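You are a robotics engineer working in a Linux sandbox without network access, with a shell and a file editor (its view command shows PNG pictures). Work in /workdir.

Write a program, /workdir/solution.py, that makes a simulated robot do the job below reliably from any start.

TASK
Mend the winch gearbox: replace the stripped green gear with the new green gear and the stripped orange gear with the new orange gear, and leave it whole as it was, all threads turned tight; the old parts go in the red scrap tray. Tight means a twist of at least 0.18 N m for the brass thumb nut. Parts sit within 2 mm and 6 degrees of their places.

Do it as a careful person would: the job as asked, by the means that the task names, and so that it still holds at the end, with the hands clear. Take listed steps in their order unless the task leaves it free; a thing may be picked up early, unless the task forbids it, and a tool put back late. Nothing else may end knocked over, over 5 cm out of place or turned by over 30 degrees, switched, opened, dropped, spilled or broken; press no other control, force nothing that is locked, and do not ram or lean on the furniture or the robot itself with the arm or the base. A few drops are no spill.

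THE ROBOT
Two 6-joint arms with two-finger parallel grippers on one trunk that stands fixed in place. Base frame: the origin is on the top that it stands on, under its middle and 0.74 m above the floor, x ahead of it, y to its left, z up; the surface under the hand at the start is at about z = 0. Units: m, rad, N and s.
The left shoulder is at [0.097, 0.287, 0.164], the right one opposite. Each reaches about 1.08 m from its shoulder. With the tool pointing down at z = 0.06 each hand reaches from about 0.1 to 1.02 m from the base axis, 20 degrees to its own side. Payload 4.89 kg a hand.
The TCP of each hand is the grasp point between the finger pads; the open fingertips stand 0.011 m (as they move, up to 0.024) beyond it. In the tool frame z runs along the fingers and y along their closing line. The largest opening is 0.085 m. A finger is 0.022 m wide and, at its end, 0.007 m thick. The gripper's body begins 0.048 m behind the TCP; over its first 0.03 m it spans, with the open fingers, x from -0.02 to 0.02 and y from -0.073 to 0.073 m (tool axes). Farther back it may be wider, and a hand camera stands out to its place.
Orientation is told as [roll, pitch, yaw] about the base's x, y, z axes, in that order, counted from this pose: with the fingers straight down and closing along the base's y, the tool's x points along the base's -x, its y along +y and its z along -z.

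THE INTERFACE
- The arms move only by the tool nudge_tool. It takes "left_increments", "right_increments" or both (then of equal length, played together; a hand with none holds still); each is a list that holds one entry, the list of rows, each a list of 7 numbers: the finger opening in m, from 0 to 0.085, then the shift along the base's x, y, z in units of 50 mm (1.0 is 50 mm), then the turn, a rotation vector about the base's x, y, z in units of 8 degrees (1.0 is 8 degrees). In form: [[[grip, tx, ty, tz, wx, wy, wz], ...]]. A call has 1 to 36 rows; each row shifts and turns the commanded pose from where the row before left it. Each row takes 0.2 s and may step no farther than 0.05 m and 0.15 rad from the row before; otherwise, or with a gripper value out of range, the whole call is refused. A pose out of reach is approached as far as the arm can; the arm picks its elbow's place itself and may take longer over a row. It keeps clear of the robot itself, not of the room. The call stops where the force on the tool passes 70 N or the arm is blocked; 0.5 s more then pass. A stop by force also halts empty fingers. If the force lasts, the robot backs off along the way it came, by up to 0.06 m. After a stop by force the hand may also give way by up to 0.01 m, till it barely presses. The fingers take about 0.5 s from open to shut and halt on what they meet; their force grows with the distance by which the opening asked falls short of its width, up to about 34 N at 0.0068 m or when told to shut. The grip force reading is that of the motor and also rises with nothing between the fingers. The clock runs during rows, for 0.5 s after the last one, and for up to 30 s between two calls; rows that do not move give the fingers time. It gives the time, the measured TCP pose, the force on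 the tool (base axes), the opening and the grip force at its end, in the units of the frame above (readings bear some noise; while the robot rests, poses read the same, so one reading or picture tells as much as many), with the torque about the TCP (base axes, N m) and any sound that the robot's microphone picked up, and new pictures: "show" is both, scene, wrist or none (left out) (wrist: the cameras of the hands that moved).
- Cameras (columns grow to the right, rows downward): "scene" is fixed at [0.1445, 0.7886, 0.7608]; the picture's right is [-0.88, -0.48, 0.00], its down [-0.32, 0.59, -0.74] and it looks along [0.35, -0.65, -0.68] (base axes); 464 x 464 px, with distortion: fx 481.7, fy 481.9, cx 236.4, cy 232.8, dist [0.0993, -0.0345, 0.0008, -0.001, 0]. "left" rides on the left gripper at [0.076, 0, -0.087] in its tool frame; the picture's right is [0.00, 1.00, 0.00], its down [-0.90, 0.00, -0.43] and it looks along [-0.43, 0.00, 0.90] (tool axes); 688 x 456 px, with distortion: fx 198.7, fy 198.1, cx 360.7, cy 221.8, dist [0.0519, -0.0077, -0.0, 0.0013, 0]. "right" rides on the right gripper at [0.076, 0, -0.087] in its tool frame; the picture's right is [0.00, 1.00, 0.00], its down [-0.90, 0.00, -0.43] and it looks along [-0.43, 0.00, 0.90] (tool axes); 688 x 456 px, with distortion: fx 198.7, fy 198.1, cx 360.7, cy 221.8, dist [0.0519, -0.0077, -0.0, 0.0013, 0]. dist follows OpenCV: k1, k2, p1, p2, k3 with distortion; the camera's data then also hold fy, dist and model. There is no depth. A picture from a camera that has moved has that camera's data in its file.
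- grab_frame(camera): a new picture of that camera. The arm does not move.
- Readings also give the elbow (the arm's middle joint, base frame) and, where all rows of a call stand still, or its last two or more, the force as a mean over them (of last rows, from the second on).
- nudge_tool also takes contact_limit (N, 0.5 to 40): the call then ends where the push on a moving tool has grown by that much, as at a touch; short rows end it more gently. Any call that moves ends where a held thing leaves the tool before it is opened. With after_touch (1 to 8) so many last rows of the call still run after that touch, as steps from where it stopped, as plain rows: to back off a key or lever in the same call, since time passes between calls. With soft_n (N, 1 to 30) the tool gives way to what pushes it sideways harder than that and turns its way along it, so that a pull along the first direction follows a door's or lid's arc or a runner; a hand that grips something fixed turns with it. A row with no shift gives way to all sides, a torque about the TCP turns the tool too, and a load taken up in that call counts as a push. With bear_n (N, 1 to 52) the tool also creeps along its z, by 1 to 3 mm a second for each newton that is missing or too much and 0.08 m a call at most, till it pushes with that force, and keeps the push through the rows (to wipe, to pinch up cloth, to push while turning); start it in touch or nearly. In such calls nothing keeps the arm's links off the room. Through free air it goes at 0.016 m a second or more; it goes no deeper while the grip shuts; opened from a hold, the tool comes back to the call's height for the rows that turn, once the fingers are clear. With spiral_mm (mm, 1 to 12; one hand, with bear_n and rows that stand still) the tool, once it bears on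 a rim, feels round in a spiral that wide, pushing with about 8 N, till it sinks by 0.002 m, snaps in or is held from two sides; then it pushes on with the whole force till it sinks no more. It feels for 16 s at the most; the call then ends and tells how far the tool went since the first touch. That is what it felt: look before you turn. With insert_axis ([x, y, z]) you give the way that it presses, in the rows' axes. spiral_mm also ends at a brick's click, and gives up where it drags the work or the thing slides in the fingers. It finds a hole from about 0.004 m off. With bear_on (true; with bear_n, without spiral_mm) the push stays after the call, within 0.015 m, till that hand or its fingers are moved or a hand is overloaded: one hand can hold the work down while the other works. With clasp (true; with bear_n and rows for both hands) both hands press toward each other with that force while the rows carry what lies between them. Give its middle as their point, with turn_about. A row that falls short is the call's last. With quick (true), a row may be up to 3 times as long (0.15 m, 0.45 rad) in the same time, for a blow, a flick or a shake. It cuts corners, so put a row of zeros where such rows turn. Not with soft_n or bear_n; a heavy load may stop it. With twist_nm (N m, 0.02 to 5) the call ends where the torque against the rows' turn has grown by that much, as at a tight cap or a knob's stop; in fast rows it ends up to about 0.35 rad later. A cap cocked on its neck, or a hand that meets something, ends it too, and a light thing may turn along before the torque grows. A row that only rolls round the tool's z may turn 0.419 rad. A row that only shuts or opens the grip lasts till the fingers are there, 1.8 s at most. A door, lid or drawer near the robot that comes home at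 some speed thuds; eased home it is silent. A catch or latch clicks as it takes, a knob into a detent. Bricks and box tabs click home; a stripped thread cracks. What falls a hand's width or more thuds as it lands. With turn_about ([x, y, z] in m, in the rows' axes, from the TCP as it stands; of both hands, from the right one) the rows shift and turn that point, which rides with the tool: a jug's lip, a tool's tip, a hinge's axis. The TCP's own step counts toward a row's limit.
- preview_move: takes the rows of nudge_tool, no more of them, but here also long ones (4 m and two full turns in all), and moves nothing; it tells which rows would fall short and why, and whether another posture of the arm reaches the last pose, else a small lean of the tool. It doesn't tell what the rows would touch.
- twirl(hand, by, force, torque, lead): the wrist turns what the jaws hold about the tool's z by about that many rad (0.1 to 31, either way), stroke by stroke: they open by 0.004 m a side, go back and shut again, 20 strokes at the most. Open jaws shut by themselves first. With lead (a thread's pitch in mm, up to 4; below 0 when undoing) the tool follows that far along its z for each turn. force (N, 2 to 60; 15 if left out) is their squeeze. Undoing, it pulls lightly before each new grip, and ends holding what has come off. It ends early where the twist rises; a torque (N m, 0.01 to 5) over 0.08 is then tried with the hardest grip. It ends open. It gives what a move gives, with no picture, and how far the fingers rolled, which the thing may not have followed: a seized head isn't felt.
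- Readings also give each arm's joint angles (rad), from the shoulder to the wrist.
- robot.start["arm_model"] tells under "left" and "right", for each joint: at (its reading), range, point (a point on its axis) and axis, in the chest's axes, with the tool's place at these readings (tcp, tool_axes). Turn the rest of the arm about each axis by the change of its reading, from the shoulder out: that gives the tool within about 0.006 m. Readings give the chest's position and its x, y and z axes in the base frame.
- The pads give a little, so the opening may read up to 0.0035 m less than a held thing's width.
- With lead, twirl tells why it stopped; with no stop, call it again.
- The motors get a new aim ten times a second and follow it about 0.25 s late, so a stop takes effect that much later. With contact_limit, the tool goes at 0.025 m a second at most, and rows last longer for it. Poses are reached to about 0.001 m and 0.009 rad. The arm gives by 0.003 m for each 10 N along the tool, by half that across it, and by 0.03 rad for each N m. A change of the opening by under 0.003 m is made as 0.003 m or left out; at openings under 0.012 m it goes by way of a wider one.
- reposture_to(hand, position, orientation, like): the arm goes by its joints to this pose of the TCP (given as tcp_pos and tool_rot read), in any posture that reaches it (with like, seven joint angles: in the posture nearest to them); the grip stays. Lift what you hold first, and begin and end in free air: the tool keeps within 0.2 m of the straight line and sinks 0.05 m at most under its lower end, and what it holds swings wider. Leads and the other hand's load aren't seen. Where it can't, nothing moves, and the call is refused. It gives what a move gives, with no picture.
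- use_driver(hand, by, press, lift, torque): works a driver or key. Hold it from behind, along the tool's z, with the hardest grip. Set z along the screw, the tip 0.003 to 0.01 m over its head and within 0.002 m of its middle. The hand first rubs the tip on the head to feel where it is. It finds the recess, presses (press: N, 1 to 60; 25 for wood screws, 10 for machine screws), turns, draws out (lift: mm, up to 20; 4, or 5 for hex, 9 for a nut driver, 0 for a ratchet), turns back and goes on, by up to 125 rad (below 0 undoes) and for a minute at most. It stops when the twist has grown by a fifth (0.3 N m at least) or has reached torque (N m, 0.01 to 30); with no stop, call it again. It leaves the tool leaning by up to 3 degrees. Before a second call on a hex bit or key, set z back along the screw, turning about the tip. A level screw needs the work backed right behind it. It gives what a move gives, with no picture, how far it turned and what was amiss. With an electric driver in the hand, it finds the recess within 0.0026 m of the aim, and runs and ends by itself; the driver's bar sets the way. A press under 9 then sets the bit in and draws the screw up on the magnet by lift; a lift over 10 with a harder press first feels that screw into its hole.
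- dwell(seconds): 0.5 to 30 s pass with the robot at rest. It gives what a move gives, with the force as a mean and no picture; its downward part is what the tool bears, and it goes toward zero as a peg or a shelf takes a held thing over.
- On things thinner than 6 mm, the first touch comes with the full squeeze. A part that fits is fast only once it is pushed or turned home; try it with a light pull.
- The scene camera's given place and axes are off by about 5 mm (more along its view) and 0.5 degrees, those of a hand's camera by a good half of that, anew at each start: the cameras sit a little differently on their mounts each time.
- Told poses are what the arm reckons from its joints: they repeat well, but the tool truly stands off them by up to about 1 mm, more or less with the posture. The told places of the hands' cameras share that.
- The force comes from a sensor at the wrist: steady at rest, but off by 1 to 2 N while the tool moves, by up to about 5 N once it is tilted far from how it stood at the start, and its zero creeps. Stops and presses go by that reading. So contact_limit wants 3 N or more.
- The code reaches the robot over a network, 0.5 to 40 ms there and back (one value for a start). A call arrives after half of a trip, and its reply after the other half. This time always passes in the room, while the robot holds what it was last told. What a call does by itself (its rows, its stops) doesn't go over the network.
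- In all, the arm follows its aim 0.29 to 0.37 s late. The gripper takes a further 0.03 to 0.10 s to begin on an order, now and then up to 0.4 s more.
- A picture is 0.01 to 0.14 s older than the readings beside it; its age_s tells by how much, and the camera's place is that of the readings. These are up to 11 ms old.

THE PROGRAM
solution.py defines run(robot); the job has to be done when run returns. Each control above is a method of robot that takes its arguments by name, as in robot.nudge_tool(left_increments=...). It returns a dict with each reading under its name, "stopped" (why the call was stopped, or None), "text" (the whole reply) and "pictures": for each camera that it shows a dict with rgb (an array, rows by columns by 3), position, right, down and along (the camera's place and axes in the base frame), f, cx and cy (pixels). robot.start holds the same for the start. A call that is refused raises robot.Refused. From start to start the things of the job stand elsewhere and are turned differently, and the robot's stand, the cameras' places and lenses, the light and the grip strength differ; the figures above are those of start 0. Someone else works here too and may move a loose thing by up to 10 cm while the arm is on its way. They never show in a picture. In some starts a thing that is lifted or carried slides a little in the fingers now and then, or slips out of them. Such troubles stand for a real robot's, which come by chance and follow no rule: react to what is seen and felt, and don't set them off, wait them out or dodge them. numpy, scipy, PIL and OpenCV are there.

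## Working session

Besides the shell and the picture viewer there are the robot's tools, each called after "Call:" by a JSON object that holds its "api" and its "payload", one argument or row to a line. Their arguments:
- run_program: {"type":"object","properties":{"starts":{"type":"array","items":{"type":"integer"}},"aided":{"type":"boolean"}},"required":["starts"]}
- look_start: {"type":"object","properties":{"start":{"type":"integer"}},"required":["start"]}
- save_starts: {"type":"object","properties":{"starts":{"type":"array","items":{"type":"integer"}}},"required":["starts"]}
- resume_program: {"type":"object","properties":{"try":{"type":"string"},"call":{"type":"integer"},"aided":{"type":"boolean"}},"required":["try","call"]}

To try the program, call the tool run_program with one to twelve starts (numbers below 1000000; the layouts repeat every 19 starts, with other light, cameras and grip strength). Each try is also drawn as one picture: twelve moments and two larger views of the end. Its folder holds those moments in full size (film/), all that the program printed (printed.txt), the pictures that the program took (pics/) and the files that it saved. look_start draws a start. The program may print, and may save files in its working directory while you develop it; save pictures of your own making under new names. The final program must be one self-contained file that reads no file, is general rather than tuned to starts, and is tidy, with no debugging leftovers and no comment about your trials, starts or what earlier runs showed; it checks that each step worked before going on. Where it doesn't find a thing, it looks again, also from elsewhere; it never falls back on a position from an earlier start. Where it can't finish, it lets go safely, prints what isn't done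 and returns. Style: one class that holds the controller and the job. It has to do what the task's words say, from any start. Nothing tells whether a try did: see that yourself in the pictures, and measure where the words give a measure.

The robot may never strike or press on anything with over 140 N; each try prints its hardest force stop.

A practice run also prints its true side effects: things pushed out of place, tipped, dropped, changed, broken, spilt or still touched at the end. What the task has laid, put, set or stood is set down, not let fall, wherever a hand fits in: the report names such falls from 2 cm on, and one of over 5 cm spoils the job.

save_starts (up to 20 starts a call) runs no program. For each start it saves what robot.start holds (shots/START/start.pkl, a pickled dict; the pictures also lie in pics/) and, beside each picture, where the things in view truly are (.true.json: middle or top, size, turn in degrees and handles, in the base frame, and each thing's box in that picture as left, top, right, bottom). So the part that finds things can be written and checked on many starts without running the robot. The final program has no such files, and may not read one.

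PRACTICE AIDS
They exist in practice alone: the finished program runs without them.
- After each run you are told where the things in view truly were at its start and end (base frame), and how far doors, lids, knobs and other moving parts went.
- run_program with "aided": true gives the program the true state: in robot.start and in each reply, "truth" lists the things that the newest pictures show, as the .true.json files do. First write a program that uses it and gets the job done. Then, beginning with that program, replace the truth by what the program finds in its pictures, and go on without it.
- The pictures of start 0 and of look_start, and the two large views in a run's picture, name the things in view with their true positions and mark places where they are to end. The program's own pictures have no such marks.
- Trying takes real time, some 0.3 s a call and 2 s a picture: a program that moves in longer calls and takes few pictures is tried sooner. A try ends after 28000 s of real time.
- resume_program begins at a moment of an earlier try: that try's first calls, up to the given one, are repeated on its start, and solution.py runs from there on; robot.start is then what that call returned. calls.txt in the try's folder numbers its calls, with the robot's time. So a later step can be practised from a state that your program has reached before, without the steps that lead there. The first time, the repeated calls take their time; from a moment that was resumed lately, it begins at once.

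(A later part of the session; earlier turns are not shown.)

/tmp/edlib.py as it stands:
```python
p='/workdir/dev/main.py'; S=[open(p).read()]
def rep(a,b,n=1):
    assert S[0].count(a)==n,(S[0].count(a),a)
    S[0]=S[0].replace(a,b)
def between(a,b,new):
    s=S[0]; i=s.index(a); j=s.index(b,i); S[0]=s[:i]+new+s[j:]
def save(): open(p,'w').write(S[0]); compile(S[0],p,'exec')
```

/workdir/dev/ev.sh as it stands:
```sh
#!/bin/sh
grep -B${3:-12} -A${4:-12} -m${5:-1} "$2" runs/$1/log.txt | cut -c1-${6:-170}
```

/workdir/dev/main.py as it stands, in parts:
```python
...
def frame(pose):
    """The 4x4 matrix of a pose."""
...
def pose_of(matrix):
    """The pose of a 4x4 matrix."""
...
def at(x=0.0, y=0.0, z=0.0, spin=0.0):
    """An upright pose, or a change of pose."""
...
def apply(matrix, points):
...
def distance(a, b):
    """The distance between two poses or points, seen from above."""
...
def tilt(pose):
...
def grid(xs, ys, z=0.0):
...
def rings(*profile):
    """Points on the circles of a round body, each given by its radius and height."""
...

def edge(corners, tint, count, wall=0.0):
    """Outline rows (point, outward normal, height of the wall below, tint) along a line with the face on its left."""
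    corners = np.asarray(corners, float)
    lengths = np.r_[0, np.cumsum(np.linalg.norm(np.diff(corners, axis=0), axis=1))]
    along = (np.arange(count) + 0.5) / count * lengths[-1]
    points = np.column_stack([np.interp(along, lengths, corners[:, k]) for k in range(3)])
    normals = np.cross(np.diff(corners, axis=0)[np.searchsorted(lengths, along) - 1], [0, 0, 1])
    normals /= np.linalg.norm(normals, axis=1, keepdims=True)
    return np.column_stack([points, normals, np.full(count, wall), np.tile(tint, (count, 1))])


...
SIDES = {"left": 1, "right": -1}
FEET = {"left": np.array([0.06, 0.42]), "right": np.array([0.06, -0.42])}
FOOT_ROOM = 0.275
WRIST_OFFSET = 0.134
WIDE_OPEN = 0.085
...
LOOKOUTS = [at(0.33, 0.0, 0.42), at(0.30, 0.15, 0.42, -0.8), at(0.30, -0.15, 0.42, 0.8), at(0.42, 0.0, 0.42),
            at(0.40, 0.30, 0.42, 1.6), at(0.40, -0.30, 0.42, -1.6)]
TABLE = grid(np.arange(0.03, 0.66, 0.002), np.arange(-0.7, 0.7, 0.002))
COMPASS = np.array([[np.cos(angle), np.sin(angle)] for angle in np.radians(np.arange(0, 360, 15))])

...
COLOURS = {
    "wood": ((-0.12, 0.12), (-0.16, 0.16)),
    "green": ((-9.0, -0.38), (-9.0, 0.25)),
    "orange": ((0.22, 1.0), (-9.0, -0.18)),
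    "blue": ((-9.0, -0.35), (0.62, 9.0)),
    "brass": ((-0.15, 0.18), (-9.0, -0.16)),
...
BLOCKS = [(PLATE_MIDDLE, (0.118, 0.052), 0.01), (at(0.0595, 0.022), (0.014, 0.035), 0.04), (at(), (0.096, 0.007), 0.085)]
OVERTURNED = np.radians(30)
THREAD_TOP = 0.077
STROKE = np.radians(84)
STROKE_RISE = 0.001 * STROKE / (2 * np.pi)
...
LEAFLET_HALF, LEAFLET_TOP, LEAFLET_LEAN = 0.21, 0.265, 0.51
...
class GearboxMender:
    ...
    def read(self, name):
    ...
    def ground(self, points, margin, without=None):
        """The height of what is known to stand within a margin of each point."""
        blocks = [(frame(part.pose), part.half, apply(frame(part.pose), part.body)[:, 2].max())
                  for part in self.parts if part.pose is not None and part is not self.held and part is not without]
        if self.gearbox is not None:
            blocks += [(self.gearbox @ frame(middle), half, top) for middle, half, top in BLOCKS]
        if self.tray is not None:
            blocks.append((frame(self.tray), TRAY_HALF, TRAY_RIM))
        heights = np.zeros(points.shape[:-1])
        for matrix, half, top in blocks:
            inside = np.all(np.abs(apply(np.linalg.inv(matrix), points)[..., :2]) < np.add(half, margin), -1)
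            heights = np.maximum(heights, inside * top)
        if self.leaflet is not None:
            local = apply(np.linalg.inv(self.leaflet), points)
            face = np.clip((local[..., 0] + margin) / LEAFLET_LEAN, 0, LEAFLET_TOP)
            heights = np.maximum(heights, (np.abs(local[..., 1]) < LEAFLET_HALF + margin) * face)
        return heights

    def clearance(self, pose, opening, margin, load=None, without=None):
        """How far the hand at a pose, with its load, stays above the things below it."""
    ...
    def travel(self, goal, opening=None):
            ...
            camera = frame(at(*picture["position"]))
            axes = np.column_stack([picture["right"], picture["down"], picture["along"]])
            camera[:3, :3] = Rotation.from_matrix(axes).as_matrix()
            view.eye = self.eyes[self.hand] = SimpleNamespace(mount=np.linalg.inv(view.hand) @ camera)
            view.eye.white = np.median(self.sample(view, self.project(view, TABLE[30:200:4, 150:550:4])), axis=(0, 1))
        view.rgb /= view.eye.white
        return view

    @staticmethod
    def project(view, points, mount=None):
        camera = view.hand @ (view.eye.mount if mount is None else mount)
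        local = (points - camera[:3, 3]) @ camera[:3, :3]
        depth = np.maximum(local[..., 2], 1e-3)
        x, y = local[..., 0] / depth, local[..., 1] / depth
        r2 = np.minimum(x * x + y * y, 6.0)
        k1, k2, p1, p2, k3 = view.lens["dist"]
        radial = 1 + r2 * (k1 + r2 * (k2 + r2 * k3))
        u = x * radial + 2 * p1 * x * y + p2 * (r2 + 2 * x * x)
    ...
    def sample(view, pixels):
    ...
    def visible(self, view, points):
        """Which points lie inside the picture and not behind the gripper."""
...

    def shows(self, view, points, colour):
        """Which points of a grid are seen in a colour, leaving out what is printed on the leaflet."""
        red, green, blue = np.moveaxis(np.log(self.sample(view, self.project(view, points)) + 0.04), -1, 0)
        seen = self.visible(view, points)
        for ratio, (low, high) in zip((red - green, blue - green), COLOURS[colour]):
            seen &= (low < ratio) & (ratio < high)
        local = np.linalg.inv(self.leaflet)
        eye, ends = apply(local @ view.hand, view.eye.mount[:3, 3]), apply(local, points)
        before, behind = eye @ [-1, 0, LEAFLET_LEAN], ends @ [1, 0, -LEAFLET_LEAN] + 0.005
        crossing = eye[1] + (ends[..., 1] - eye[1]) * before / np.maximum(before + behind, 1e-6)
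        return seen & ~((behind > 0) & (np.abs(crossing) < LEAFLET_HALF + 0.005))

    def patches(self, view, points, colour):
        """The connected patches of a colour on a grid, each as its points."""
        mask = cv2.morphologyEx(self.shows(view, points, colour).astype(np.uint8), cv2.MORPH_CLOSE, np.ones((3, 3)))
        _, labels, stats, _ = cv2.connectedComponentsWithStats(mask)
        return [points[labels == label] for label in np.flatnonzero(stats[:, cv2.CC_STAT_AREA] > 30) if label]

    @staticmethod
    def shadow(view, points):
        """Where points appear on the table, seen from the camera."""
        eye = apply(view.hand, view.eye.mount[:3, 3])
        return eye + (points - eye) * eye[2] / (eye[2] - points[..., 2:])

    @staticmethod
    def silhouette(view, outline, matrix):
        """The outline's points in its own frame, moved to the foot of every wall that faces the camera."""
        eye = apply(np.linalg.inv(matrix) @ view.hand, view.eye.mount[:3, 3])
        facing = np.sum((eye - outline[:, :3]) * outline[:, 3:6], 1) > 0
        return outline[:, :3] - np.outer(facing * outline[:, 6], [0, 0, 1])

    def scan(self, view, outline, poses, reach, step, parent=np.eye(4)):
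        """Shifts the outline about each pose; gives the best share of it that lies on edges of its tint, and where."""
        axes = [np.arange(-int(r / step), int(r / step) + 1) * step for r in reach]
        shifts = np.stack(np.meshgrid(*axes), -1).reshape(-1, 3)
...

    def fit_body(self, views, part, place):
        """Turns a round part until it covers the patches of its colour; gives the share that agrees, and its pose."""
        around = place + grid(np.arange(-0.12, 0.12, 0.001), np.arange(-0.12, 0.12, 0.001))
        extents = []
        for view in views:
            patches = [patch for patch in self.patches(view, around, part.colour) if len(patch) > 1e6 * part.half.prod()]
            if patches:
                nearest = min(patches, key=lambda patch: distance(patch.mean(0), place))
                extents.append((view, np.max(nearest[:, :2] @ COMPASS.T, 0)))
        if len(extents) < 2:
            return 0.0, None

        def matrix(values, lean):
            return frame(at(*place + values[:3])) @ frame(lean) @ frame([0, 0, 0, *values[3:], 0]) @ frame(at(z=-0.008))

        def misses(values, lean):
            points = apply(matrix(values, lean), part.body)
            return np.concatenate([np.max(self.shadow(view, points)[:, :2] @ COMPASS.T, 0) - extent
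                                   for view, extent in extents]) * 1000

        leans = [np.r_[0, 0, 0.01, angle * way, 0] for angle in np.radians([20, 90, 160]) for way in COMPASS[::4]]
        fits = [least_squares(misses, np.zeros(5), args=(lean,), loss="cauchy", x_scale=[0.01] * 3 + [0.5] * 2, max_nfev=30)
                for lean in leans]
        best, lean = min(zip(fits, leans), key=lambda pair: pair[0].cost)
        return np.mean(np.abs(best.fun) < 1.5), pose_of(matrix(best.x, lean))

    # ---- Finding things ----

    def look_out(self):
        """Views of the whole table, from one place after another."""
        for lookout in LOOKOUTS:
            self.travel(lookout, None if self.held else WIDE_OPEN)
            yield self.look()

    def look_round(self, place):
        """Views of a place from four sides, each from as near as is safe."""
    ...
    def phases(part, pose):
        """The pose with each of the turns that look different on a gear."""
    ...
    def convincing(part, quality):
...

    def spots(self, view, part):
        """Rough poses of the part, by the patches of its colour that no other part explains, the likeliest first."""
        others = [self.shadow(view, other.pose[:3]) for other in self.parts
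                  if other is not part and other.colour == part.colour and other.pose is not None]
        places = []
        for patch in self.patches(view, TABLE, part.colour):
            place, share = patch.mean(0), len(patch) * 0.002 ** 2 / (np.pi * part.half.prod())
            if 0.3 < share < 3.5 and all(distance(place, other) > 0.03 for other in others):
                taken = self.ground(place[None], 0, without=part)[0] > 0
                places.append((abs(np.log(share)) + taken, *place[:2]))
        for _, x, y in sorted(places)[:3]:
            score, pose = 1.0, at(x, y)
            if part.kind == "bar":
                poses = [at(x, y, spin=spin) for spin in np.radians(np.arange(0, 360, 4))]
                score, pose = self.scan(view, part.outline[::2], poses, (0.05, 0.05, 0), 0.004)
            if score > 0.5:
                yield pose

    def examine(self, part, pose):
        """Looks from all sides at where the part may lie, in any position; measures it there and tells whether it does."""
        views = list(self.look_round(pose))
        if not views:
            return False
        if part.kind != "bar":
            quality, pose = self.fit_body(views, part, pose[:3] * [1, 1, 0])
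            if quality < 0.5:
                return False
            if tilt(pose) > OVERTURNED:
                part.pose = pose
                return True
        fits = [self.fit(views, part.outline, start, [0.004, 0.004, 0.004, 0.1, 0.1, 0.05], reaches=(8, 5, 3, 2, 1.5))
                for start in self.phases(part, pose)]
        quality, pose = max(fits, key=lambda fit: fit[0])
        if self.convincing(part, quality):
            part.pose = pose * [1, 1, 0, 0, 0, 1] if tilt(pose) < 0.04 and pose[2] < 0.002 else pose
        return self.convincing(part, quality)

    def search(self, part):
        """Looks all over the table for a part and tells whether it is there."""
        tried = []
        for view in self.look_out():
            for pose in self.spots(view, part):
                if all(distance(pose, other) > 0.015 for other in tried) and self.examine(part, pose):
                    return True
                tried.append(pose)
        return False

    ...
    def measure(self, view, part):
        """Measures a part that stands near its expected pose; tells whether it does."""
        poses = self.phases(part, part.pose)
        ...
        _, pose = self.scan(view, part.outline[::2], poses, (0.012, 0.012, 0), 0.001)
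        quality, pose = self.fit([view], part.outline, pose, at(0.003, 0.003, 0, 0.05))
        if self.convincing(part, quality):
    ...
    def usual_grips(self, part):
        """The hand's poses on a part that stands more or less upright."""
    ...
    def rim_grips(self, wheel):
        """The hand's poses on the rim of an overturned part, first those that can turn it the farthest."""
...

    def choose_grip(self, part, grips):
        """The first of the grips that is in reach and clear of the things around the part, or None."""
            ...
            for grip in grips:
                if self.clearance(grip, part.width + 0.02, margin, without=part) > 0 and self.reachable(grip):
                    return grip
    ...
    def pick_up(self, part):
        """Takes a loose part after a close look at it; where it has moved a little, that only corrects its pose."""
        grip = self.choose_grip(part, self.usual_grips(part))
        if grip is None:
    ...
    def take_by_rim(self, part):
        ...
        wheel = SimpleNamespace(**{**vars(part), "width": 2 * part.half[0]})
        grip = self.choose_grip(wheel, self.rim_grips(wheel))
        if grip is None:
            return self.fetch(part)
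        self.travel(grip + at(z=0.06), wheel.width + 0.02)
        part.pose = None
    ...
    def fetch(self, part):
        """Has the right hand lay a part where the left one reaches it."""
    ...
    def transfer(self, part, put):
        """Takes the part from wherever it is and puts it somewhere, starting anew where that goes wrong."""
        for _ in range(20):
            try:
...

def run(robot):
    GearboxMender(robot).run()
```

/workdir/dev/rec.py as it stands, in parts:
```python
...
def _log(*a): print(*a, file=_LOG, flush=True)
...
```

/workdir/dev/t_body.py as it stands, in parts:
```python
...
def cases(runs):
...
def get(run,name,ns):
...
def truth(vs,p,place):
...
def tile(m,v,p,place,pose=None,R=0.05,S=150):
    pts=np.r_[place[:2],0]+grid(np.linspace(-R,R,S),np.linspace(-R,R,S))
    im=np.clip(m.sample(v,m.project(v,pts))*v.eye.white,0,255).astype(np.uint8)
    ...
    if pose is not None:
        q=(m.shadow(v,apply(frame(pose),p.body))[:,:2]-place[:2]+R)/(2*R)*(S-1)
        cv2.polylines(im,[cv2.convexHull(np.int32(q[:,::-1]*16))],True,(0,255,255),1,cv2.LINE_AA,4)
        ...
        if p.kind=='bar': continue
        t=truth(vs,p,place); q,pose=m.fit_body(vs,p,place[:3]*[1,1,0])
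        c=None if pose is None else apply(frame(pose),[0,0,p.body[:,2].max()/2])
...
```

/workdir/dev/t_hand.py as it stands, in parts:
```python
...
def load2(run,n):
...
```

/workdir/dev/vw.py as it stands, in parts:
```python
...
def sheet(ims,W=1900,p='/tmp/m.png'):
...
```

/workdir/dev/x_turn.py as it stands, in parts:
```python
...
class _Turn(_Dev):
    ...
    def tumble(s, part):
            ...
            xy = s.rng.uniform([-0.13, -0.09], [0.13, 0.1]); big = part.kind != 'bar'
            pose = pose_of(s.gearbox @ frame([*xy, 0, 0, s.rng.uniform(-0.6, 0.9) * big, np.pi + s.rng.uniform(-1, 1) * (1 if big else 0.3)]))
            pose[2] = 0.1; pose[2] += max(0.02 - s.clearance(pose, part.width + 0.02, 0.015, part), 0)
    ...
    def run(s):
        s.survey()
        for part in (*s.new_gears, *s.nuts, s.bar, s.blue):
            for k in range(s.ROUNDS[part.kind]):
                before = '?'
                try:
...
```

```bash
cd /workdir && cat > /tmp/ed.py <<'E'
from edlib import *
rep('''            at(0.40, 0.30, 0.42, 1.6), at(0.40, -0.30, 0.42, -1.6)]
TABLE = grid(np.arange(0.03, 0.66, 0.002), np.arange(-0.7, 0.7, 0.002))
''','''            at(0.30, -0.20, 0.42, -1.6), at(0.40, 0.25, 0.42, 1.6)]
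PART_LEVEL = 0.008
TABLE = grid(np.arange(0.03, 0.66, 0.002), np.arange(-0.7, 0.7, 0.002), PART_LEVEL)
''')
rep('''            self.travel(lookout, None if self.held else WIDE_OPEN)
''','''            side = SIDES[self.hand]
            self.travel(lookout * [1, side, 1, 1, 1, side], None if self.held else WIDE_OPEN)
''')
rep('''OVERTURNED = ''','''MOTOR = np.array([[x, y, z] for x in (0.048, 0.071) for y in (-0.012, 0.034) for z in (0.008, 0.028)])
OVERTURNED = ''')
between('''    def shows(self''','''    @staticmethod
    def silhouette(''','''    def shows(self, view, points, colour):
        """Which points of a grid are seen in a colour."""
        red, green, blue = np.moveaxis(np.log(self.sample(view, self.project(view, points)) + 0.04), -1, 0)
        seen = self.visible(view, points)
        for ratio, (low, high) in zip((red - green, blue - green), COLOURS[colour]):
            seen &= (low < ratio) & (ratio < high)
        return seen

    def behind_leaflet(self, view, point):
        local = np.linalg.inv(self.leaflet)
        eye, end = apply(local @ view.hand, view.eye.mount[:3, 3]), apply(local, point)
        before, behind = eye @ [-1, 0, LEAFLET_LEAN], end @ [1, 0, -LEAFLET_LEAN] - 0.005
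        return behind > 0 and abs(eye[1] + (end[1] - eye[1]) * before / (before + behind)) < LEAFLET_HALF + 0.005

    @staticmethod
    def shadow(view, points):
        """The x and y at which points appear on the level of the loose parts."""
        eye = apply(view.hand, view.eye.mount[:3, 3])
        return eye[:2] + (points[..., :2] - eye[:2]) * (eye[2] - PART_LEVEL) / (eye[2] - points[..., 2:])

    def patches(self, view, points, part):
        """The patches of a grid that may be the part, by colour and size, and that no known thing explains."""
        mask = self.shows(view, points, part.colour)
        hulls = [apply(frame(other.pose), other.body) for other in self.parts
                 if other is not part and other.colour == part.colour and other.pose is not None]
        for hull in hulls + [apply(self.gearbox, MOTOR)] * (part.colour == "brass"):
            mask[mask] = np.any(points[mask, :2] @ COMPASS.T > extent(self.shadow(view, hull)) + 0.002, 1)
        mask = cv2.morphologyEx(mask.astype(np.uint8), cv2.MORPH_CLOSE, np.ones((3, 3)))
        _, labels, stats, _ = cv2.connectedComponentsWithStats(mask)
        shares = stats[:, cv2.CC_STAT_AREA] * distance(points[0, 0], points[0, 1]) ** 2 / (np.pi * part.half.prod())
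        return [SimpleNamespace(share=share, middle=points[labels == label].mean(0), extent=extent(points[labels == label]))
                for label, share in enumerate(shares) if label and share > 0.3]

''')
rep('''def edge(corners, tint''','''def extent(points):
    """How far the points reach in each direction of the compass."""
    return np.max(points[:, :2] @ COMPASS.T, 0)


def edge(corners, tint''')
between('''    def fit_body(''','''    # ---- Finding things''','''    def fit_body(self, views, part, place):
        """Turns a round part until it covers the patches of its colour; gives the share that agrees, and its pose."""
        around = grid(*(middle + np.arange(-0.15, 0.15, 0.001) for middle in place[:2]), PART_LEVEL)
        found = [(view, patches) for view in views if (patches := self.patches(view, around, part))]
        if len(found) < 2:
            return 0.0, None
        steps = np.arange(-0.04, 0.041, 0.005)
        middles = np.vstack([grid(*np.add.outer(place[:2], steps), z).reshape(-1, 3) for z in np.arange(0.01, 0.1, 0.01)])
        gaps = [np.linalg.norm([self.shadow(view, middles) - patch.middle[:2] for patch in patches], axis=2)
                for view, patches in found]
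        nearest = np.argmin(sum(np.minimum(gap.min(0), 0.03) for gap in gaps))
        found = [(view, patches[gap[:, nearest].argmin()]) for (view, patches), gap in zip(found, gaps)]

        def matrix(values, lean):
            return frame([*middles[nearest] + values[:3], *lean, 0]) @ frame([0, 0, 0, *values[3:5], 0]) @ frame(at(z=-0.008))

        def misses(values, lean):
            """In millimetres; the last value is the width of the patches' pale fringe."""
            points = apply(matrix(values, lean), part.body)
            sunk = np.full(8 * len(found), min(points[:, 2].min(), 0))
            sides = [extent(self.shadow(view, points)) - values[5] - patch.extent for view, patch in found]
            return 1000 * np.concatenate([*sides, sunk, values[5:]])

        fits = []
        for lean in [angle * way for angle in np.radians([10, 60, 120, 170]) for way in COMPASS[::4]]:
            fit = least_squares(misses, np.zeros(6), args=(lean,), loss="cauchy", x_scale="jac", max_nfev=30)
            points = apply(matrix(fit.x, lean), part.body)
            floating = max(points[:, 2].min() - self.ground(points, 0.003, without=part).max() - 0.001, 0)
            cost = fit.cost / len(fit.fun) + 200 * floating
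            fits.append((cost, np.mean(np.abs(fit.fun[:len(found) * len(COMPASS)]) < 1.5), pose_of(matrix(fit.x, lean))))
        return min(fits, key=lambda fit: fit[0])[1:]

''')
between('''    def spots(self''','''            score, pose = 1.0, at(x, y)''','''    def spots(self, view, part):
        """Rough poses that the part may have by the patches of its colour, the likeliest first."""
        patches = [patch for patch in self.patches(view, TABLE, part)
                   if patch.share < 3.5 and not self.behind_leaflet(view, patch.middle)]
        patches.sort(key=lambda patch: abs(np.log(patch.share)) + (self.ground(patch.middle, 0, without=part) > 0))
        for x, y, _ in (patch.middle for patch in patches[:3]):
''')
rep("self.fit_body(views, part, pose[:3] * [1, 1, 0])","self.fit_body(views, part, pose)")
rep('''        grip = self.choose_grip(wheel, self.rim_grips(wheel))
        if grip is None:
            return self.fetch(part)
''','''        grip = self.choose_grip(part, self.rim_grips(wheel), wheel.width + 0.02)
        if grip is None:
            return self.fetch(part)
''')
rep("self.choose_grip(part, self.usual_grips(part))","self.choose_grip(part, self.usual_grips(part), part.width + 0.02)")
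rep("def choose_grip(self, part, grips):","def choose_grip(self, part, grips, opening):")
rep("self.clearance(grip, part.width + 0.02, margin, without=part) > 0","self.clearance(grip, opening, margin, without=part) > 0")
save()
E
(cd /tmp && python3 ed.py) && sed -i 's/q=(m.shadow(v,apply(frame(pose),p.body))\[:,:2\]/q=(m.shadow(v,apply(frame(pose),p.body))/; s/pts=np.r_\[place\[:2\],0\]/pts=np.r_[place[:2],0.008]/; s/m.fit_body(vs,p,place\[:3\]\*\[1,1,0\])/m.fit_body(vs,p,place)/' dev/t_body.py && time python3 dev/t_body.py 018
```

```text
0 start120 20 4 new green gear q0.92 [ 142. -149.   14.] t126 low -1 | true (array([ 143., -149.,   15.]), 126)
1 start120 28 4 new orange gear q0.44 [333. 116.  76.] t155 low 62 | true (array([336., 110.,  98.]), 0)
2 start120 33 4 new orange gear q0.48 [336. 112.  97.] t4 low 83 | true (array([336., 110.,  98.]), 0)
3 start120 38 4 new orange gear q0.23 [372. 141.  31.] t150 low 17 | true None
4 start120 45 4 first nut q0.25 [324. 119.  30.] t108 low 16 | true (array([330., 124.,  78.]), 0)
5 start120 247 4 second nut q0.86 [ 282. -146.   12.] t157 low -0 | true (array([ 281., -147.,    8.]), 0)
6 start121 11 4 new green gear q0.58 [274. 122. 103.] t1 low 85 | true (array([274., 122., 103.]), 0)
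7 start121 16 4 new green gear q0.58 [274. 122. 103.] t2 low 85 | true (array([274., 122., 103.]), 0)
8 start121 21 3 new green gear q0.56 [282. 128.  93.] t83 low 65 | true None
9 start121 34 2 new orange gear q0.98 [354.  21.  12.] t177 low -1 | true (array([355.,  21.,  13.]), 180)
10 start121 47 3 first nut q0.33 [268. 117.  37.] t79 low 25 | true (array([280., 124.,  78.]), 0)
11 start121 54 3 first nut q0.38 [269. 142.  48.] t128 low 34 | true (array([280., 124.,  78.]), 0)
12 start121 283 4 second nut q0.57 [ 332. -174.   12.] t154 low -0 | true (array([ 330., -174.,   10.]), 39)
13 start122 11 3 new green gear q0.92 [410.  45.  15.] t126 low -0 | true (array([411.,  45.,  15.]), 126)
14 start122 24 3 new orange gear q0.83 [195. 125.  12.] t0 low -0 | true (array([195., 125.,  13.]), 0)
15 start122 31 4 first nut q0.93 [384. 297.  12.] t90 low -0 | true (array([384., 297.,  13.]), 90)
16 start122 39 4 second nut q0.60 [345. 160.  83.] t92 low 71 | true (array([344., 160.,  84.]), 90)
17 start122 43 4 second nut q0.49 [345. 159.  83.] t95 low 71 | true (array([344., 160.,  84.]), 90)
18 start122 48 4 second nut q0.62 [346. 159.  83.] t96 low 70 | true (array([344., 160.,  84.]), 90)
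19 start122 53 4 second nut q0.35 [372. 175.  43.] t28 low 33 | true None
20 start122 58 4 second nut q0.49 [345. 160.  83.] t86 low 70 | true (array([344., 160.,  84.]), 90)
21 start122 63 4 second nut q0.71 [345. 159.  83.] t94 low 71 | true (array([344., 160.,  84.]), 90)
22 start122 73 4 second nut q0.60 [345. 160.  83.] t92 low 71 | true (array([344., 160.,  84.]), 90)
24 start122 668 3 blue gear q0.72 [255. 139.  13.] t158 low 0 | true (array([254., 140.,  14.]), 155)
25 start123 11 4 new green gear q0.95 [ 356. -145.   18.] t0 low 0 | true (array([ 355., -145.,   17.]), 0)
26 start123 147 4 first nut q1.00 [ 154. -126.    7.] t180 low -0 | true (array([ 153., -126.,    8.]), 180)
27 start123 155 2 second nut q0.96 [444.  81.  12.] t90 low -0 | true (array([445.,  81.,  13.]), 90)
36 start123 384 2 blue gear q0.83 [373. -34.   9.] t176 low -0 | true (array([374., -35.,   8.]), 180)
37 start123 390 4 blue gear q0.69 [358. -35.   8.] t179 low -0 | true (array([358., -35.,   8.]), 180)
38 start123 405 3 blue gear q0.83 [352. -35.   9.] t174 low -0 | true (array([352., -36.,   8.]), 180)
real	0m16.932s
user	0m16.941s
sys	0m0.152s
```

```bash
cd /workdir && cat > /tmp/ed.py <<'E'
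from edlib import *
between('''        views = list(self.look_round(pose))''','''    def search(''','''        views, agreement = list(self.look_round(pose)), 1.0
        if part.kind != "bar":
            agreement, pose = self.fit_body(views, part, pose)
        if not views or agreement < 0.45:
            return False
        flat = at(*apply(frame(pose), part.body.mean(0) * [0, 0, 1])[:2], 0, pose[5])
        guesses = [(flat, at(0.004, 0.004, 0, 0.05)), (pose, [0.004, 0.004, 0.004, 0.1, 0.1, 0.05])]
        for guess, slack in guesses:
            if tilt(guess) > OVERTURNED:
                part.pose = guess
                return True
            quality, fitted = max((self.fit(views, part.outline, start, slack, reaches=(8, 5, 3, 2, 1.5))
                                   for start in self.phases(part, guess)), key=lambda fit: fit[0])
            if self.convincing(part, quality):
                part.pose = fitted
                return True
        return False

''')
rep("for _ in range(20):","for _ in range(16):")
save()
E
(cd /tmp && python3 ed.py) && cat > dev/t_exam.py <<'E'
import sys; sys.path.insert(0,'/workdir/dev')
from t_body import *
for k,(run,name,place,ns) in enumerate(cases(sys.argv[1:])):
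    m,vs,p=get(run,name,ns); t=truth(vs,p,place); m.look_round=lambda _:vs; p.pose=None
    qs=[]; f=m.fit; fb=m.fit_body
    def fit(*a,**kw):
        r=f(*a,**kw); qs.append(r[0]); return r
    def fitb(*a):
        r=fb(*a); b.append('%.2f t%.0f'%(r[0],np.degrees(tilt(r[1])) if r[1] is not None else -1)); return r
    b=[]; m.fit=fit; m.fit_body=fitb
    ok=m.examine(p,place); n=len(m.phases(p,place))
    c=ok and apply(frame(p.pose),[0,0,p.body[:,2].max()/2])
    print(k,run[4:-1],ns[0],len(ns),name[4:],*b,['%.2f'%max(qs[i:i+n]) for i in range(0,len(qs),n)],'%s t%.0f'%(np.round(c*1e3),np.degrees(tilt(p.pose))) if ok else 'NO','| true',t and (np.round(np.array(t['centre'])*1e3).tolist(),t['tilt']))
E
time python3 dev/t_exam.py 018
```

```text
0 start120 20 4 new green gear 0.92 t126 ['0.16'] [ 142. -149.   14.] t126 | true ([143.0, -149.0, 15.0], 126)
1 start120 28 4 new orange gear 0.44 t155 [] NO | true ([336.0, 110.0, 98.0], 0)
2 start120 33 4 new orange gear 0.48 t4 ['0.15', '0.45'] NO | true ([336.0, 110.0, 98.0], 0)
3 start120 38 4 new orange gear 0.23 t150 [] NO | true None
4 start120 45 4 first nut 0.25 t108 [] NO | true ([330.0, 124.0, 78.0], 0)
5 start120 247 4 second nut 0.86 t157 ['0.61'] [ 281. -147.    8.] t0 | true ([281.0, -147.0, 8.0], 0)
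6 start121 11 4 new green gear 0.58 t1 ['0.07', '0.77'] [274. 122. 102.] t0 | true ([274.0, 122.0, 103.0], 0)
7 start121 16 4 new green gear 0.58 t2 ['0.07', '0.67'] [274. 122. 102.] t0 | true ([274.0, 122.0, 103.0], 0)
8 start121 21 3 new green gear 0.56 t83 ['0.04'] [282. 128.  93.] t83 | true None
9 start121 34 2 new orange gear 0.98 t177 ['0.22'] [354.  21.  12.] t177 | true ([355.0, 21.0, 13.0], 180)
10 start121 47 3 first nut 0.33 t79 [] NO | true ([280.0, 124.0, 78.0], 0)
11 start121 54 3 first nut 0.38 t128 [] NO | true ([280.0, 124.0, 78.0], 0)
12 start121 283 4 second nut 0.57 t154 ['0.43'] [ 332. -174.   12.] t154 | true ([330.0, -174.0, 10.0], 39)
13 start122 11 3 new green gear 0.92 t126 ['0.19'] [410.  45.  15.] t126 | true ([411.0, 45.0, 15.0], 126)
14 start122 24 3 new orange gear 0.83 t0 ['0.40', '0.49'] NO | true ([195.0, 125.0, 13.0], 0)
15 start122 31 4 first nut 0.93 t90 ['0.29'] [384. 297.  12.] t90 | true ([384.0, 297.0, 13.0], 90)
16 start122 39 4 second nut 0.60 t92 ['0.23'] [345. 160.  83.] t92 | true ([344.0, 160.0, 84.0], 90)
17 start122 43 4 second nut 0.49 t95 ['0.20'] [345. 159.  83.] t95 | true ([344.0, 160.0, 84.0], 90)
18 start122 48 4 second nut 0.62 t96 ['0.18'] [346. 159.  83.] t96 | true ([344.0, 160.0, 84.0], 90)
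19 start122 53 4 second nut 0.35 t28 [] NO | true None
20 start122 58 4 second nut 0.49 t86 ['0.12'] [345. 160.  83.] t86 | true ([344.0, 160.0, 84.0], 90)
21 start122 63 4 second nut 0.71 t94 ['0.23'] [345. 159.  83.] t94 | true ([344.0, 160.0, 84.0], 90)
22 start122 73 4 second nut 0.60 t92 ['0.16'] [345. 160.  83.] t92 | true ([344.0, 160.0, 84.0], 90)
23 start122 641 3 bearing bar ['0.29', '0.64'] [201. 174.  20.] t8 | true ([203.0, 172.0, 6.0], 174)
24 start122 668 3 blue gear 0.72 t158 ['0.21'] [255. 139.  13.] t158 | true ([254.0, 140.0, 14.0], 155)
25 start123 11 4 new green gear 0.95 t0 ['0.57'] [ 356. -145.   17.] t0 | true ([355.0, -145.0, 17.0], 0)
26 start123 147 4 first nut 1.00 t180 ['0.29'] [ 154. -126.    7.] t180 | true ([153.0, -126.0, 8.0], 180)
27 start123 155 2 second nut 0.96 t90 ['0.42'] [444.  81.  12.] t90 | true ([445.0, 81.0, 13.0], 90)
28 start123 161 4 bearing bar ['0.67'] [165.  49.  10.] t0 | true ([164.0, 49.0, 10.0], 0)
29 start123 169 3 bearing bar ['0.53', '0.53'] NO | true ([77.0, 57.0, 10.0], 0)
30 start123 173 4 bearing bar ['0.13', '0.13'] NO | true None
31 start123 202 3 bearing bar ['0.29', '0.36'] NO | true ([50.0, 62.0, 10.0], 0)
32 start123 224 3 bearing bar ['0.26', '0.38'] NO | true ([50.0, 63.0, 10.0], 0)
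33 start123 228 3 bearing bar ['0.46', '0.48'] NO | true ([50.0, 63.0, 10.0], 0)
34 start123 280 3 bearing bar ['0.23', '0.34'] NO | true ([50.0, 63.0, 10.0], 0)
35 start123 348 4 bearing bar ['0.12', '0.12'] NO | true None
36 start123 384 2 blue gear 0.83 t176 ['0.44'] [373. -34.   9.] t176 | true ([374.0, -35.0, 8.0], 180)
37 start123 390 4 blue gear 0.69 t179 ['0.46'] [358. -35.   8.] t179 | true ([358.0, -35.0, 8.0], 180)
38 start123 405 3 blue gear 0.83 t174 ['0.45'] [352. -35.   9.] t174 | true ([352.0, -36.0, 8.0], 180)
real	0m21.859s
user	0m21.825s
sys	0m0.196s
```

```bash
cd /workdir && dev/ev.sh 018_start123 'STOP.*70\|F \[.*-\?[4-9][0-9]\.' 22 8 1 250; echo ....; dev/ev.sh 018_start123 '<!.*bar slipped' 22 3 1 200
```

```text
      scan n126 0.96 [346.1 -13.6 6.9 | -0.1 0.2 15.8] cpu 0.1
      fit n252 0.90 [346.0 -13.6 6.9 | -0.1 0.2 15.8]
< measure True [346.0 -13.6 6.9 | -0.1 0.2 15.8]
  #1865 t=3112.2 l n1  [346.5 -13.7 59.2 | 0.1 -0.2 -165.0] F [-0.3, -0.9, 1.5] Mz 0.07 op 0.0497 0.0  
  #1866 t=3114.3 l n7 contac=5 [346.2 -13.7 39.9 | 0.1 -0.2 -165.0] F [0.2, -1.5, 0.7] Mz 0.08 op 0.0497 0.1  
> close_on the blue gear [346.1 -13.6 39.4 | -0.1 0.2 -164.9] (call 1866)
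  #1867 t=3115.6 l n1  [346.3 -13.7 40.3 | 0.1 -0.1 -165.0] F [0.0, -1.4, 2.6] Mz 0.07 op 0.0 25.9  
  #1868 t=3116.9 l n1  [346.1 -13.7 39.7 | 0.1 -0.1 -165.0] F [0.1, -2.0, 1.1] Mz 0.07 op 0.0472 0.0  
  #1869 t=3117.8 l n1  [346.0 -13.3 69.4 | 0.1 -0.1 -165.0] F [-0.4, -1.7, 0.6] Mz 0.05 op 0.0472 0.1  
<! close_on InterruptedError('the fingers did not get hold of the blue gear')
<! pick_up InterruptedError('the fingers did not get hold of the blue gear')
> pick_up the blue gear (call 1869)
  #1871 t=3119.2 l n3  [345.8 -13.4 84.6 | 0.1 -0.1 -165.0] F [-0.2, -1.5, 0.9] Mz 0.04 op 0.05 0.1  
  #1872 t=3120.1 l n1  [345.8 -13.4 84.5 | 0.1 -0.1 -165.0] F [-0.4, -1.7, 0.8] Mz 0.04 op 0.05 0.0  
    VIEW 414
> measure  the blue gear (call 1873)
      scan n126 0.95 [350.0 -22.6 6.9 | -0.1 0.2 15.8] cpu 0.1
      fit n252 0.88 [349.3 -22.8 6.9 | -0.1 0.2 15.4]
< measure True [349.3 -22.8 6.9 | -0.1 0.2 15.4]
  #1874 t=3121.1 l n1  [350.1 -22.5 60.2 | 0.0 -0.1 -165.0] F [0.2, -1.6, 0.4] Mz 0.08 op 0.05 0.0  
  #1875 t=3123.2 l n7 contac=5 [349.8 -22.7 39.2 | 0.1 -0.1 -165.0] F [-0.2, -1.6, 1.7] Mz 0.07 op 0.05 0.1  
> close_on the blue gear [349.4 -22.7 39.4 | -0.1 0.2 -164.9] (call 1875)
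  #1876 t=3124.0 l n1  [350.0 -22.6 40.3 | 0.0 -0.5 -165.0] F [0.2, -1.1, 1.5] Mz 0.04 op 0.0 27.7 STOP stopped in row 1 (left hand): the force on the tool passed its limit at 70 N (the readings are from after the stop); the {'stops so far': '1, the 
  #1877 t=3125.1 l n1  [350.1 -22.6 40.3 | 0.0 -0.5 -165.0] F [-0.5, -1.7, 0.6] Mz 0.06 op 0.0475 0.1  {'stops so far': '1, the hardest at 70 N'}
  #1878 t=3126.0 l n1  [349.6 -22.5 69.9 | 0.1 -0.4 -165.0] F [0.0, -1.4, 0.8] Mz 0.05 op 0.0475 0.2  {'stops so far': '1, the hardest at 70 N'}
<! close_on InterruptedError('the fingers did not get hold of the blue gear')
<! pick_up InterruptedError('the fingers did not get hold of the blue gear')
> pick_up the blue gear (call 1878)
  #1880 t=3127.3 l n3  [349.7 -22.5 84.3 | 0.0 0.1 -165.0] F [0.4, -1.1, 0.6] Mz 0.07 op 0.0475 0.0  {'stops so far': '1, the hardest at 70 N'}
  #1881 t=3128.2 l n1  [349.6 -22.5 84.4 | 0.0 0.1 -165.0] F [0.4, -1.2, 1.0] Mz 0.07 op 0.0475 0.2  {'stops so far': '1, the hardest at 70 N'}
    VIEW 415
....
  #743 t=1347.9 l n1  [133.7 13.2 76.9 | -0.1 0.3 -130.5] F [-0.3, 0.8, 0.0] Mz 0.05 op 0.0324 0.0  
    VIEW 165
> measure  the bearing bar (call 744)
      scan n80 0.98 [165.0 49.5 0.0 | 0.0 0.0 229.7] cpu 0.1
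      fit n160 0.89 [164.6 48.4 0.0 | 0.0 0.0 229.6]
< measure True [164.6 48.4 0.0 | 0.0 0.0 229.6]
  #745 t=1349.0 l n1  [133.7 12.8 52.4 | 0.1 0.2 -130.5] F [-0.8, 0.9, 0.5] Mz 0.05 op 0.0324 0.1  
  #746 t=1351.1 l n7 contac=5 [133.5 12.2 32.0 | 0.2 0.1 -130.5] F [-0.9, 0.9, -0.3] Mz 0.05 op 0.0324 0.0  
> close_on the bearing bar [133.7 12.0 31.5 | 0.0 0.0 -130.4] (call 746)
  #747 t=1352.2 l n1  [133.5 12.2 32.1 | 0.2 0.1 -130.5] F [-1.0, 0.9, 0.3] Mz 0.03 op 0.0121 37.0  
  #748 t=1353.1 l n1  [133.2 12.6 51.7 | 0.2 0.1 -130.5] F [-0.6, 0.2, -1.3] Mz 0.02 op 0.0121 36.7  
> lay_aside the bearing bar (call 748)
> inspect the bearing bar (call 748)
  #749 t=1354.0 l n1  [133.3 12.5 52.0 | 0.2 0.1 -130.5] F [-0.7, 0.5, -1.2] Mz 0.03 op 0.0121 37.2  
      T bearing bar [0.164, 0.049, 0.03] 49.0 0 [0.02, 0.04]
    VIEW 166
      scan n80 0.99 [-47.8 0.0 -33.1 | 0.0 0.0 -0.0] cpu 0.0
      fit n160 0.86 [-47.4 -0.2 -32.7 | 0.0 0.0 -0.0]
      fit n160 0.88 [-47.4 -0.2 -32.6 | 0.0 0.2 -0.1]
< inspect  [-47.4 -0.2 -32.7 | 0.0 0.0 -0.0]
> set_down the bearing bar [160.0 50.0 0.0 | 0.0 0.0 90.1] (call 751)
  #752 t=1360.7 l n35  [156.4 88.1 52.3 | 0.0 0.1 63.7] F [-0.6, -0.2, -0.1] Mz 0.03 op 0.0 27.3 STOP stopped in row 31 (left hand): the held thing left the tool; the commanded pose is now the measure
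<! set_down InterruptedError('the bearing bar slipped out of the fingers')
<! lay_aside InterruptedError('the bearing bar slipped out of the fingers')
> locate the bearing bar (call 752)
  #753 t=1361.8 l n2  [156.3 88.3 102.4 | -0.1 0.1 63.7] F [-0.7, 0.6, -0.2] Mz 0.03 op 0.0 27.3  
```

```bash
cd /workdir && python3 dev/vw.py 018_start123:166,168,169,202 -z 1.1; grep -A14 -m1 '<!.*lay_aside.*bar slipped' runs/018_start123/log.txt | cut -c1-150 | grep ' T '; dev/ev.sh 018_start123 '<!.*bar slipped' 6 0 3 200 | tail -9
```

```text
      T bearing bar [0.077, 0.057, 0.01] 173.0 0 [0.0, 0.02]
<! lay_aside InterruptedError('the bearing bar slipped out of the fingers')
--
      scan n80 0.98 [-46.8 0.0 -33.0 | 0.0 0.0 -0.0] cpu 0.0
      fit n160 0.89 [-47.8 -0.0 -32.7 | 0.0 0.0 0.2]
      fit n160 0.90 [-47.8 -0.0 -32.7 | 0.0 -0.0 0.2]
< inspect  [-47.8 -0.0 -32.7 | 0.0 0.0 0.2]
> set_down the bearing bar [150.0 60.0 0.0 | 0.0 0.0 90.1] (call 894)
  #895 t=1597.5 l n17  [143.6 92.2 51.8 | 0.1 0.5 63.0] F [-0.9, 0.1, 0.6] Mz 0.04 op 0.0 30.0 STOP stopped in row 12 (left hand): the held thing left the tool; the commanded pose is now the measured 
<! set_down InterruptedError('the bearing bar slipped out of the fingers')
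```

View /tmp/m.png

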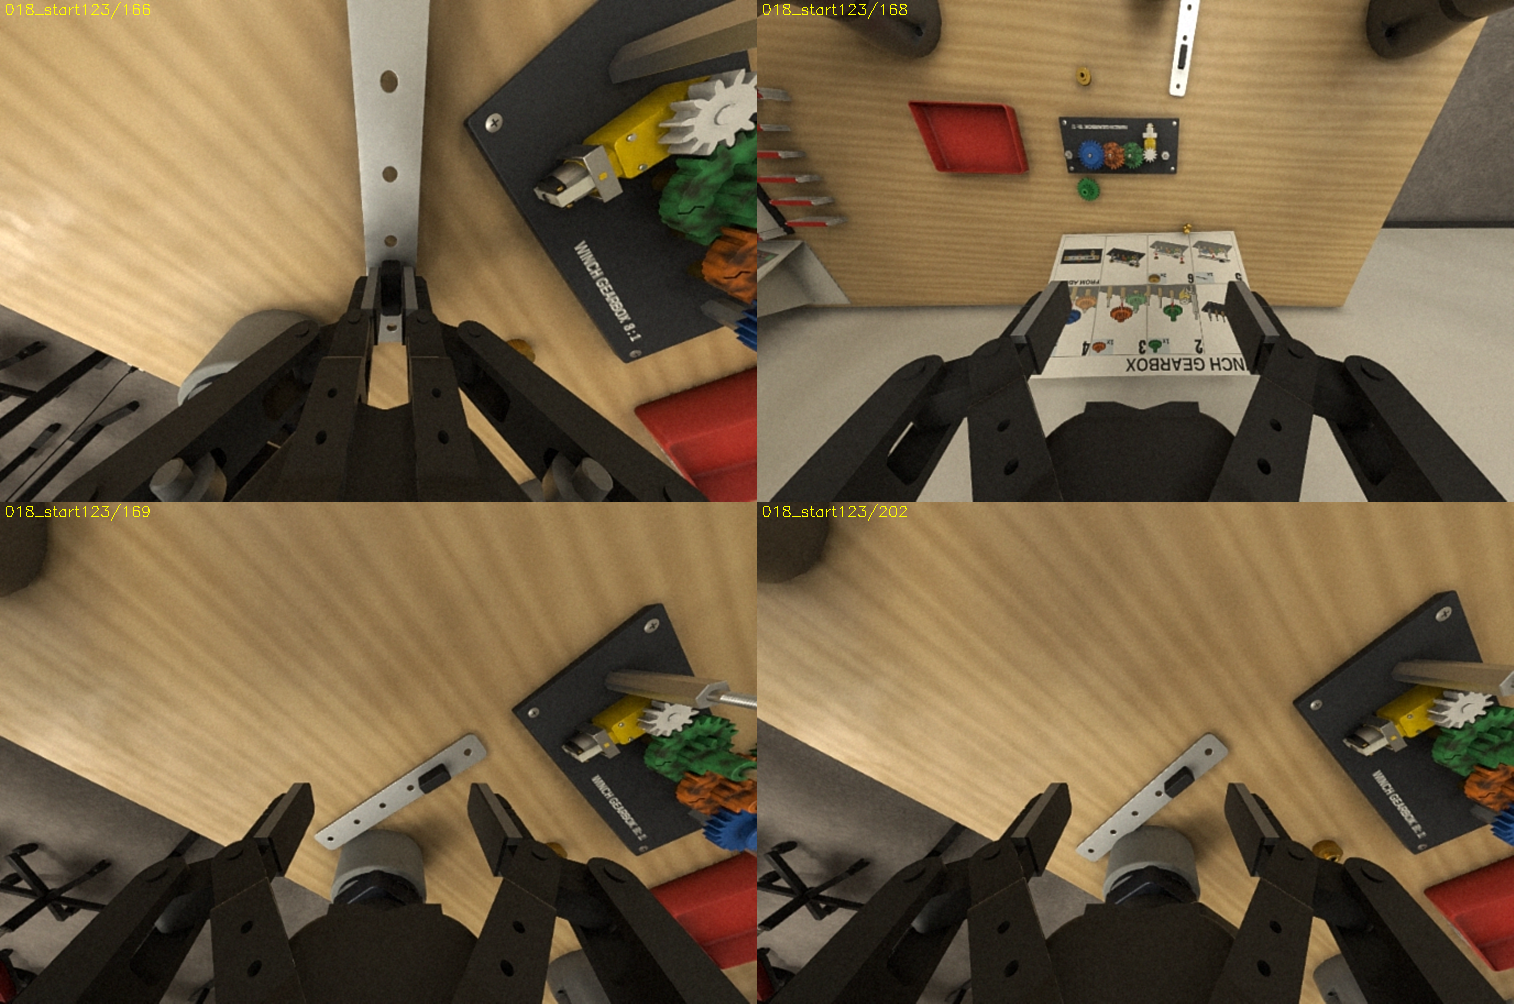

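```bash
cd /workdir && cat > /tmp/g.py <<'E'
import sys; sys.path.insert(0,'/workdir/dev')
from t_hand import *
ims=[]
run='018_start123/'
for n in (169,170,171,172,173,174,175,176,162,163):
    m,v=load2(run,n)
    c=m.project(v,np.array([[0,0,0.05]]))[0]
    if not (0<c[0]<688 and 0<c[1]<456): continue
    im=cv2.resize(v.raw,None,fx=2,fy=2,interpolation=cv2.INTER_CUBIC)
    for z in (0,0.05,0.1,0.15,0.2):
        uv=m.project(v,rings((0.045,z))); cv2.polylines(im,[np.int32((uv+0.5)*2)],True,(255,255,0),1,cv2.LINE_AA)
    a=np.maximum(c*2-[250,250],0).astype(int); ims.append(im[a[1]:a[1]+500,a[0]:a[0]+470])
sheet(ims[:4])
E
python3 /tmp/g.py
```

```text
(no output)
```

View /tmp/m.png

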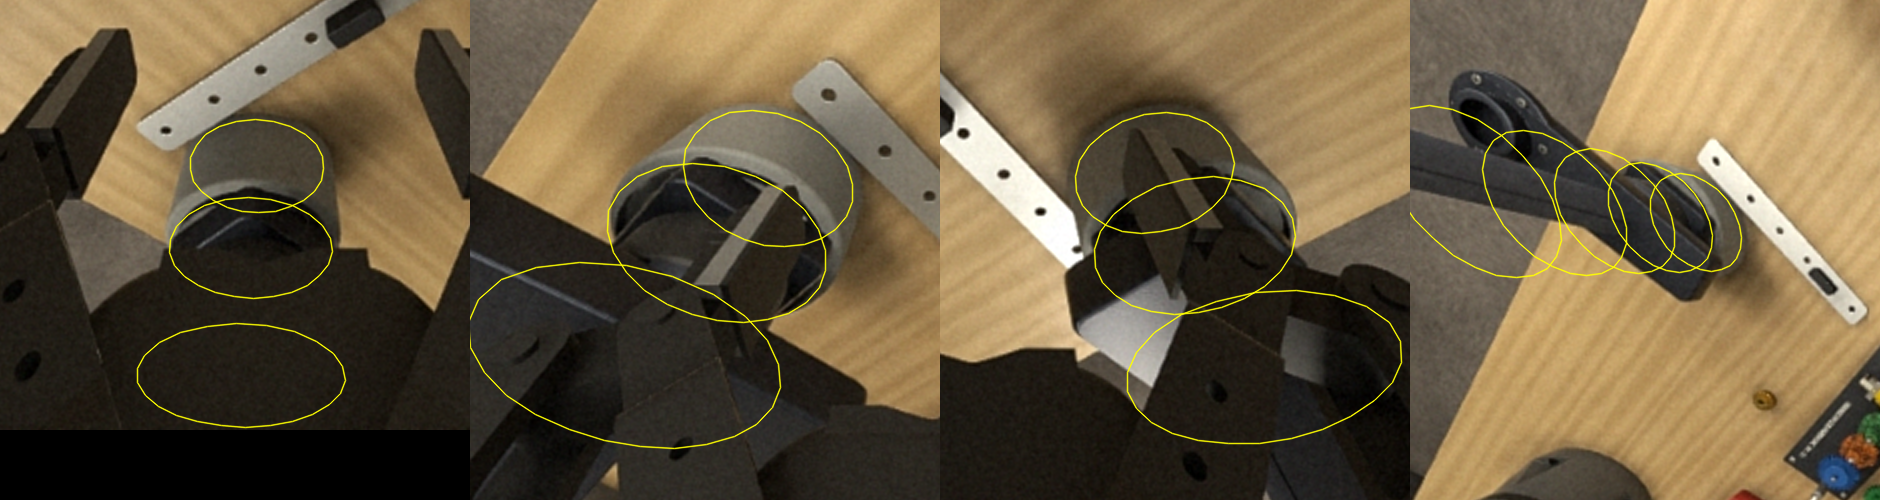

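```bash
cd /workdir && cat > /tmp/ed.py <<'E'
from edlib import *
between('''        flat = at(*apply(frame(pose)''','''    def search(''','''        flat = at(*apply(frame(pose), part.body.mean(0) * [0, 0, 1])[:2], 0, pose[5])
        for guess, slack in ((flat, FLAT_SLACK), (pose, LEANING_SLACK)):
            if tilt(guess) < OVERTURNED:
                quality, fitted = max((self.fit(views, part.outline, start, slack, reaches=(8, 5, 3, 2, 1.5))
                                       for start in self.phases(part, guess)), key=lambda fit: fit[0])
                if self.convincing(part, quality):
                    part.pose = fitted
                    return True
        if part.kind != "bar":
            part.pose = flat if tilt(pose) < 0.1 and pose[2] < 0.002 else pose
        return part.kind != "bar"

''')
rep('''OVERTURNED = np.radians(30)
''','''OVERTURNED = np.radians(30)
FLAT_SLACK, LEANING_SLACK = at(0.003, 0.003, 0, 0.05), np.array([0.003, 0.003, 0.002, 0.1, 0.1, 0.05])
''')
rep("quality, pose = self.fit([view], part.outline, pose, at(0.003, 0.003, 0, 0.05))","quality, pose = self.fit([view], part.outline, pose, LEANING_SLACK if pose[2:5].any() else FLAT_SLACK)")
rep('''FOOT_ROOM = 0.275
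''','''STANDS = [(at(), (0.07, 0.055), 0.25), *((at(*foot), (0.07, 0.07), 0.25) for foot in FEET.values())]
FOOT_ROOM = 0.275
''')
rep('''        if self.gearbox is not None:
            blocks += [(self.gearbox @''','''        blocks += [(frame(middle), half, top) for middle, half, top in STANDS]
        if self.gearbox is not None:
            blocks += [(self.gearbox @''')
save()
E
(cd /tmp && python3 ed.py) && python3 - <<'E'
p='/workdir/dev/x_turn.py'; s=open(p).read()
s=s.replace("for part in (*s.new_gears, *s.nuts, s.bar, s.blue):\n            for k in range(s.ROUNDS[part.kind]):","""for part in (*s.nuts, s.bar, s.blue, *s.old_gears, *s.new_gears):
            if not part.sound:
                s.transfer(part, s.scrap); continue
            for k in range(s.ROUNDS[part.kind]):""")
s=s.replace("before = '?'","before, c0, n0 = '?', s.nv, s.robot.n").replace("uniform(-0.6, 0.9)","uniform(-0.6, 0.6)")
s=s.replace("def run(robot):","def print(*a): _log('PRINT', *a)\ndef run(robot):")
open(p,'w').write(s)
E
cat dev/main.py dev/rec.py dev/x_turn.py > solution.py; python3 dev/t_exam.py 018 | sed -n '6p;15p;26p'
```

```text
5 start120 247 4 second nut 0.86 t157 ['0.62'] [ 282. -147.    8.] t0 | true ([281.0, -147.0, 8.0], 0)
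14 start122 24 3 new orange gear 0.83 t0 ['0.40', '0.49'] [195. 125.  12.] t0 | true ([195.0, 125.0, 13.0], 0)
25 start123 11 4 new green gear 0.95 t0 ['0.57'] [ 356. -145.   17.] t0 | true ([355.0, -145.0, 17.0], 0)
```

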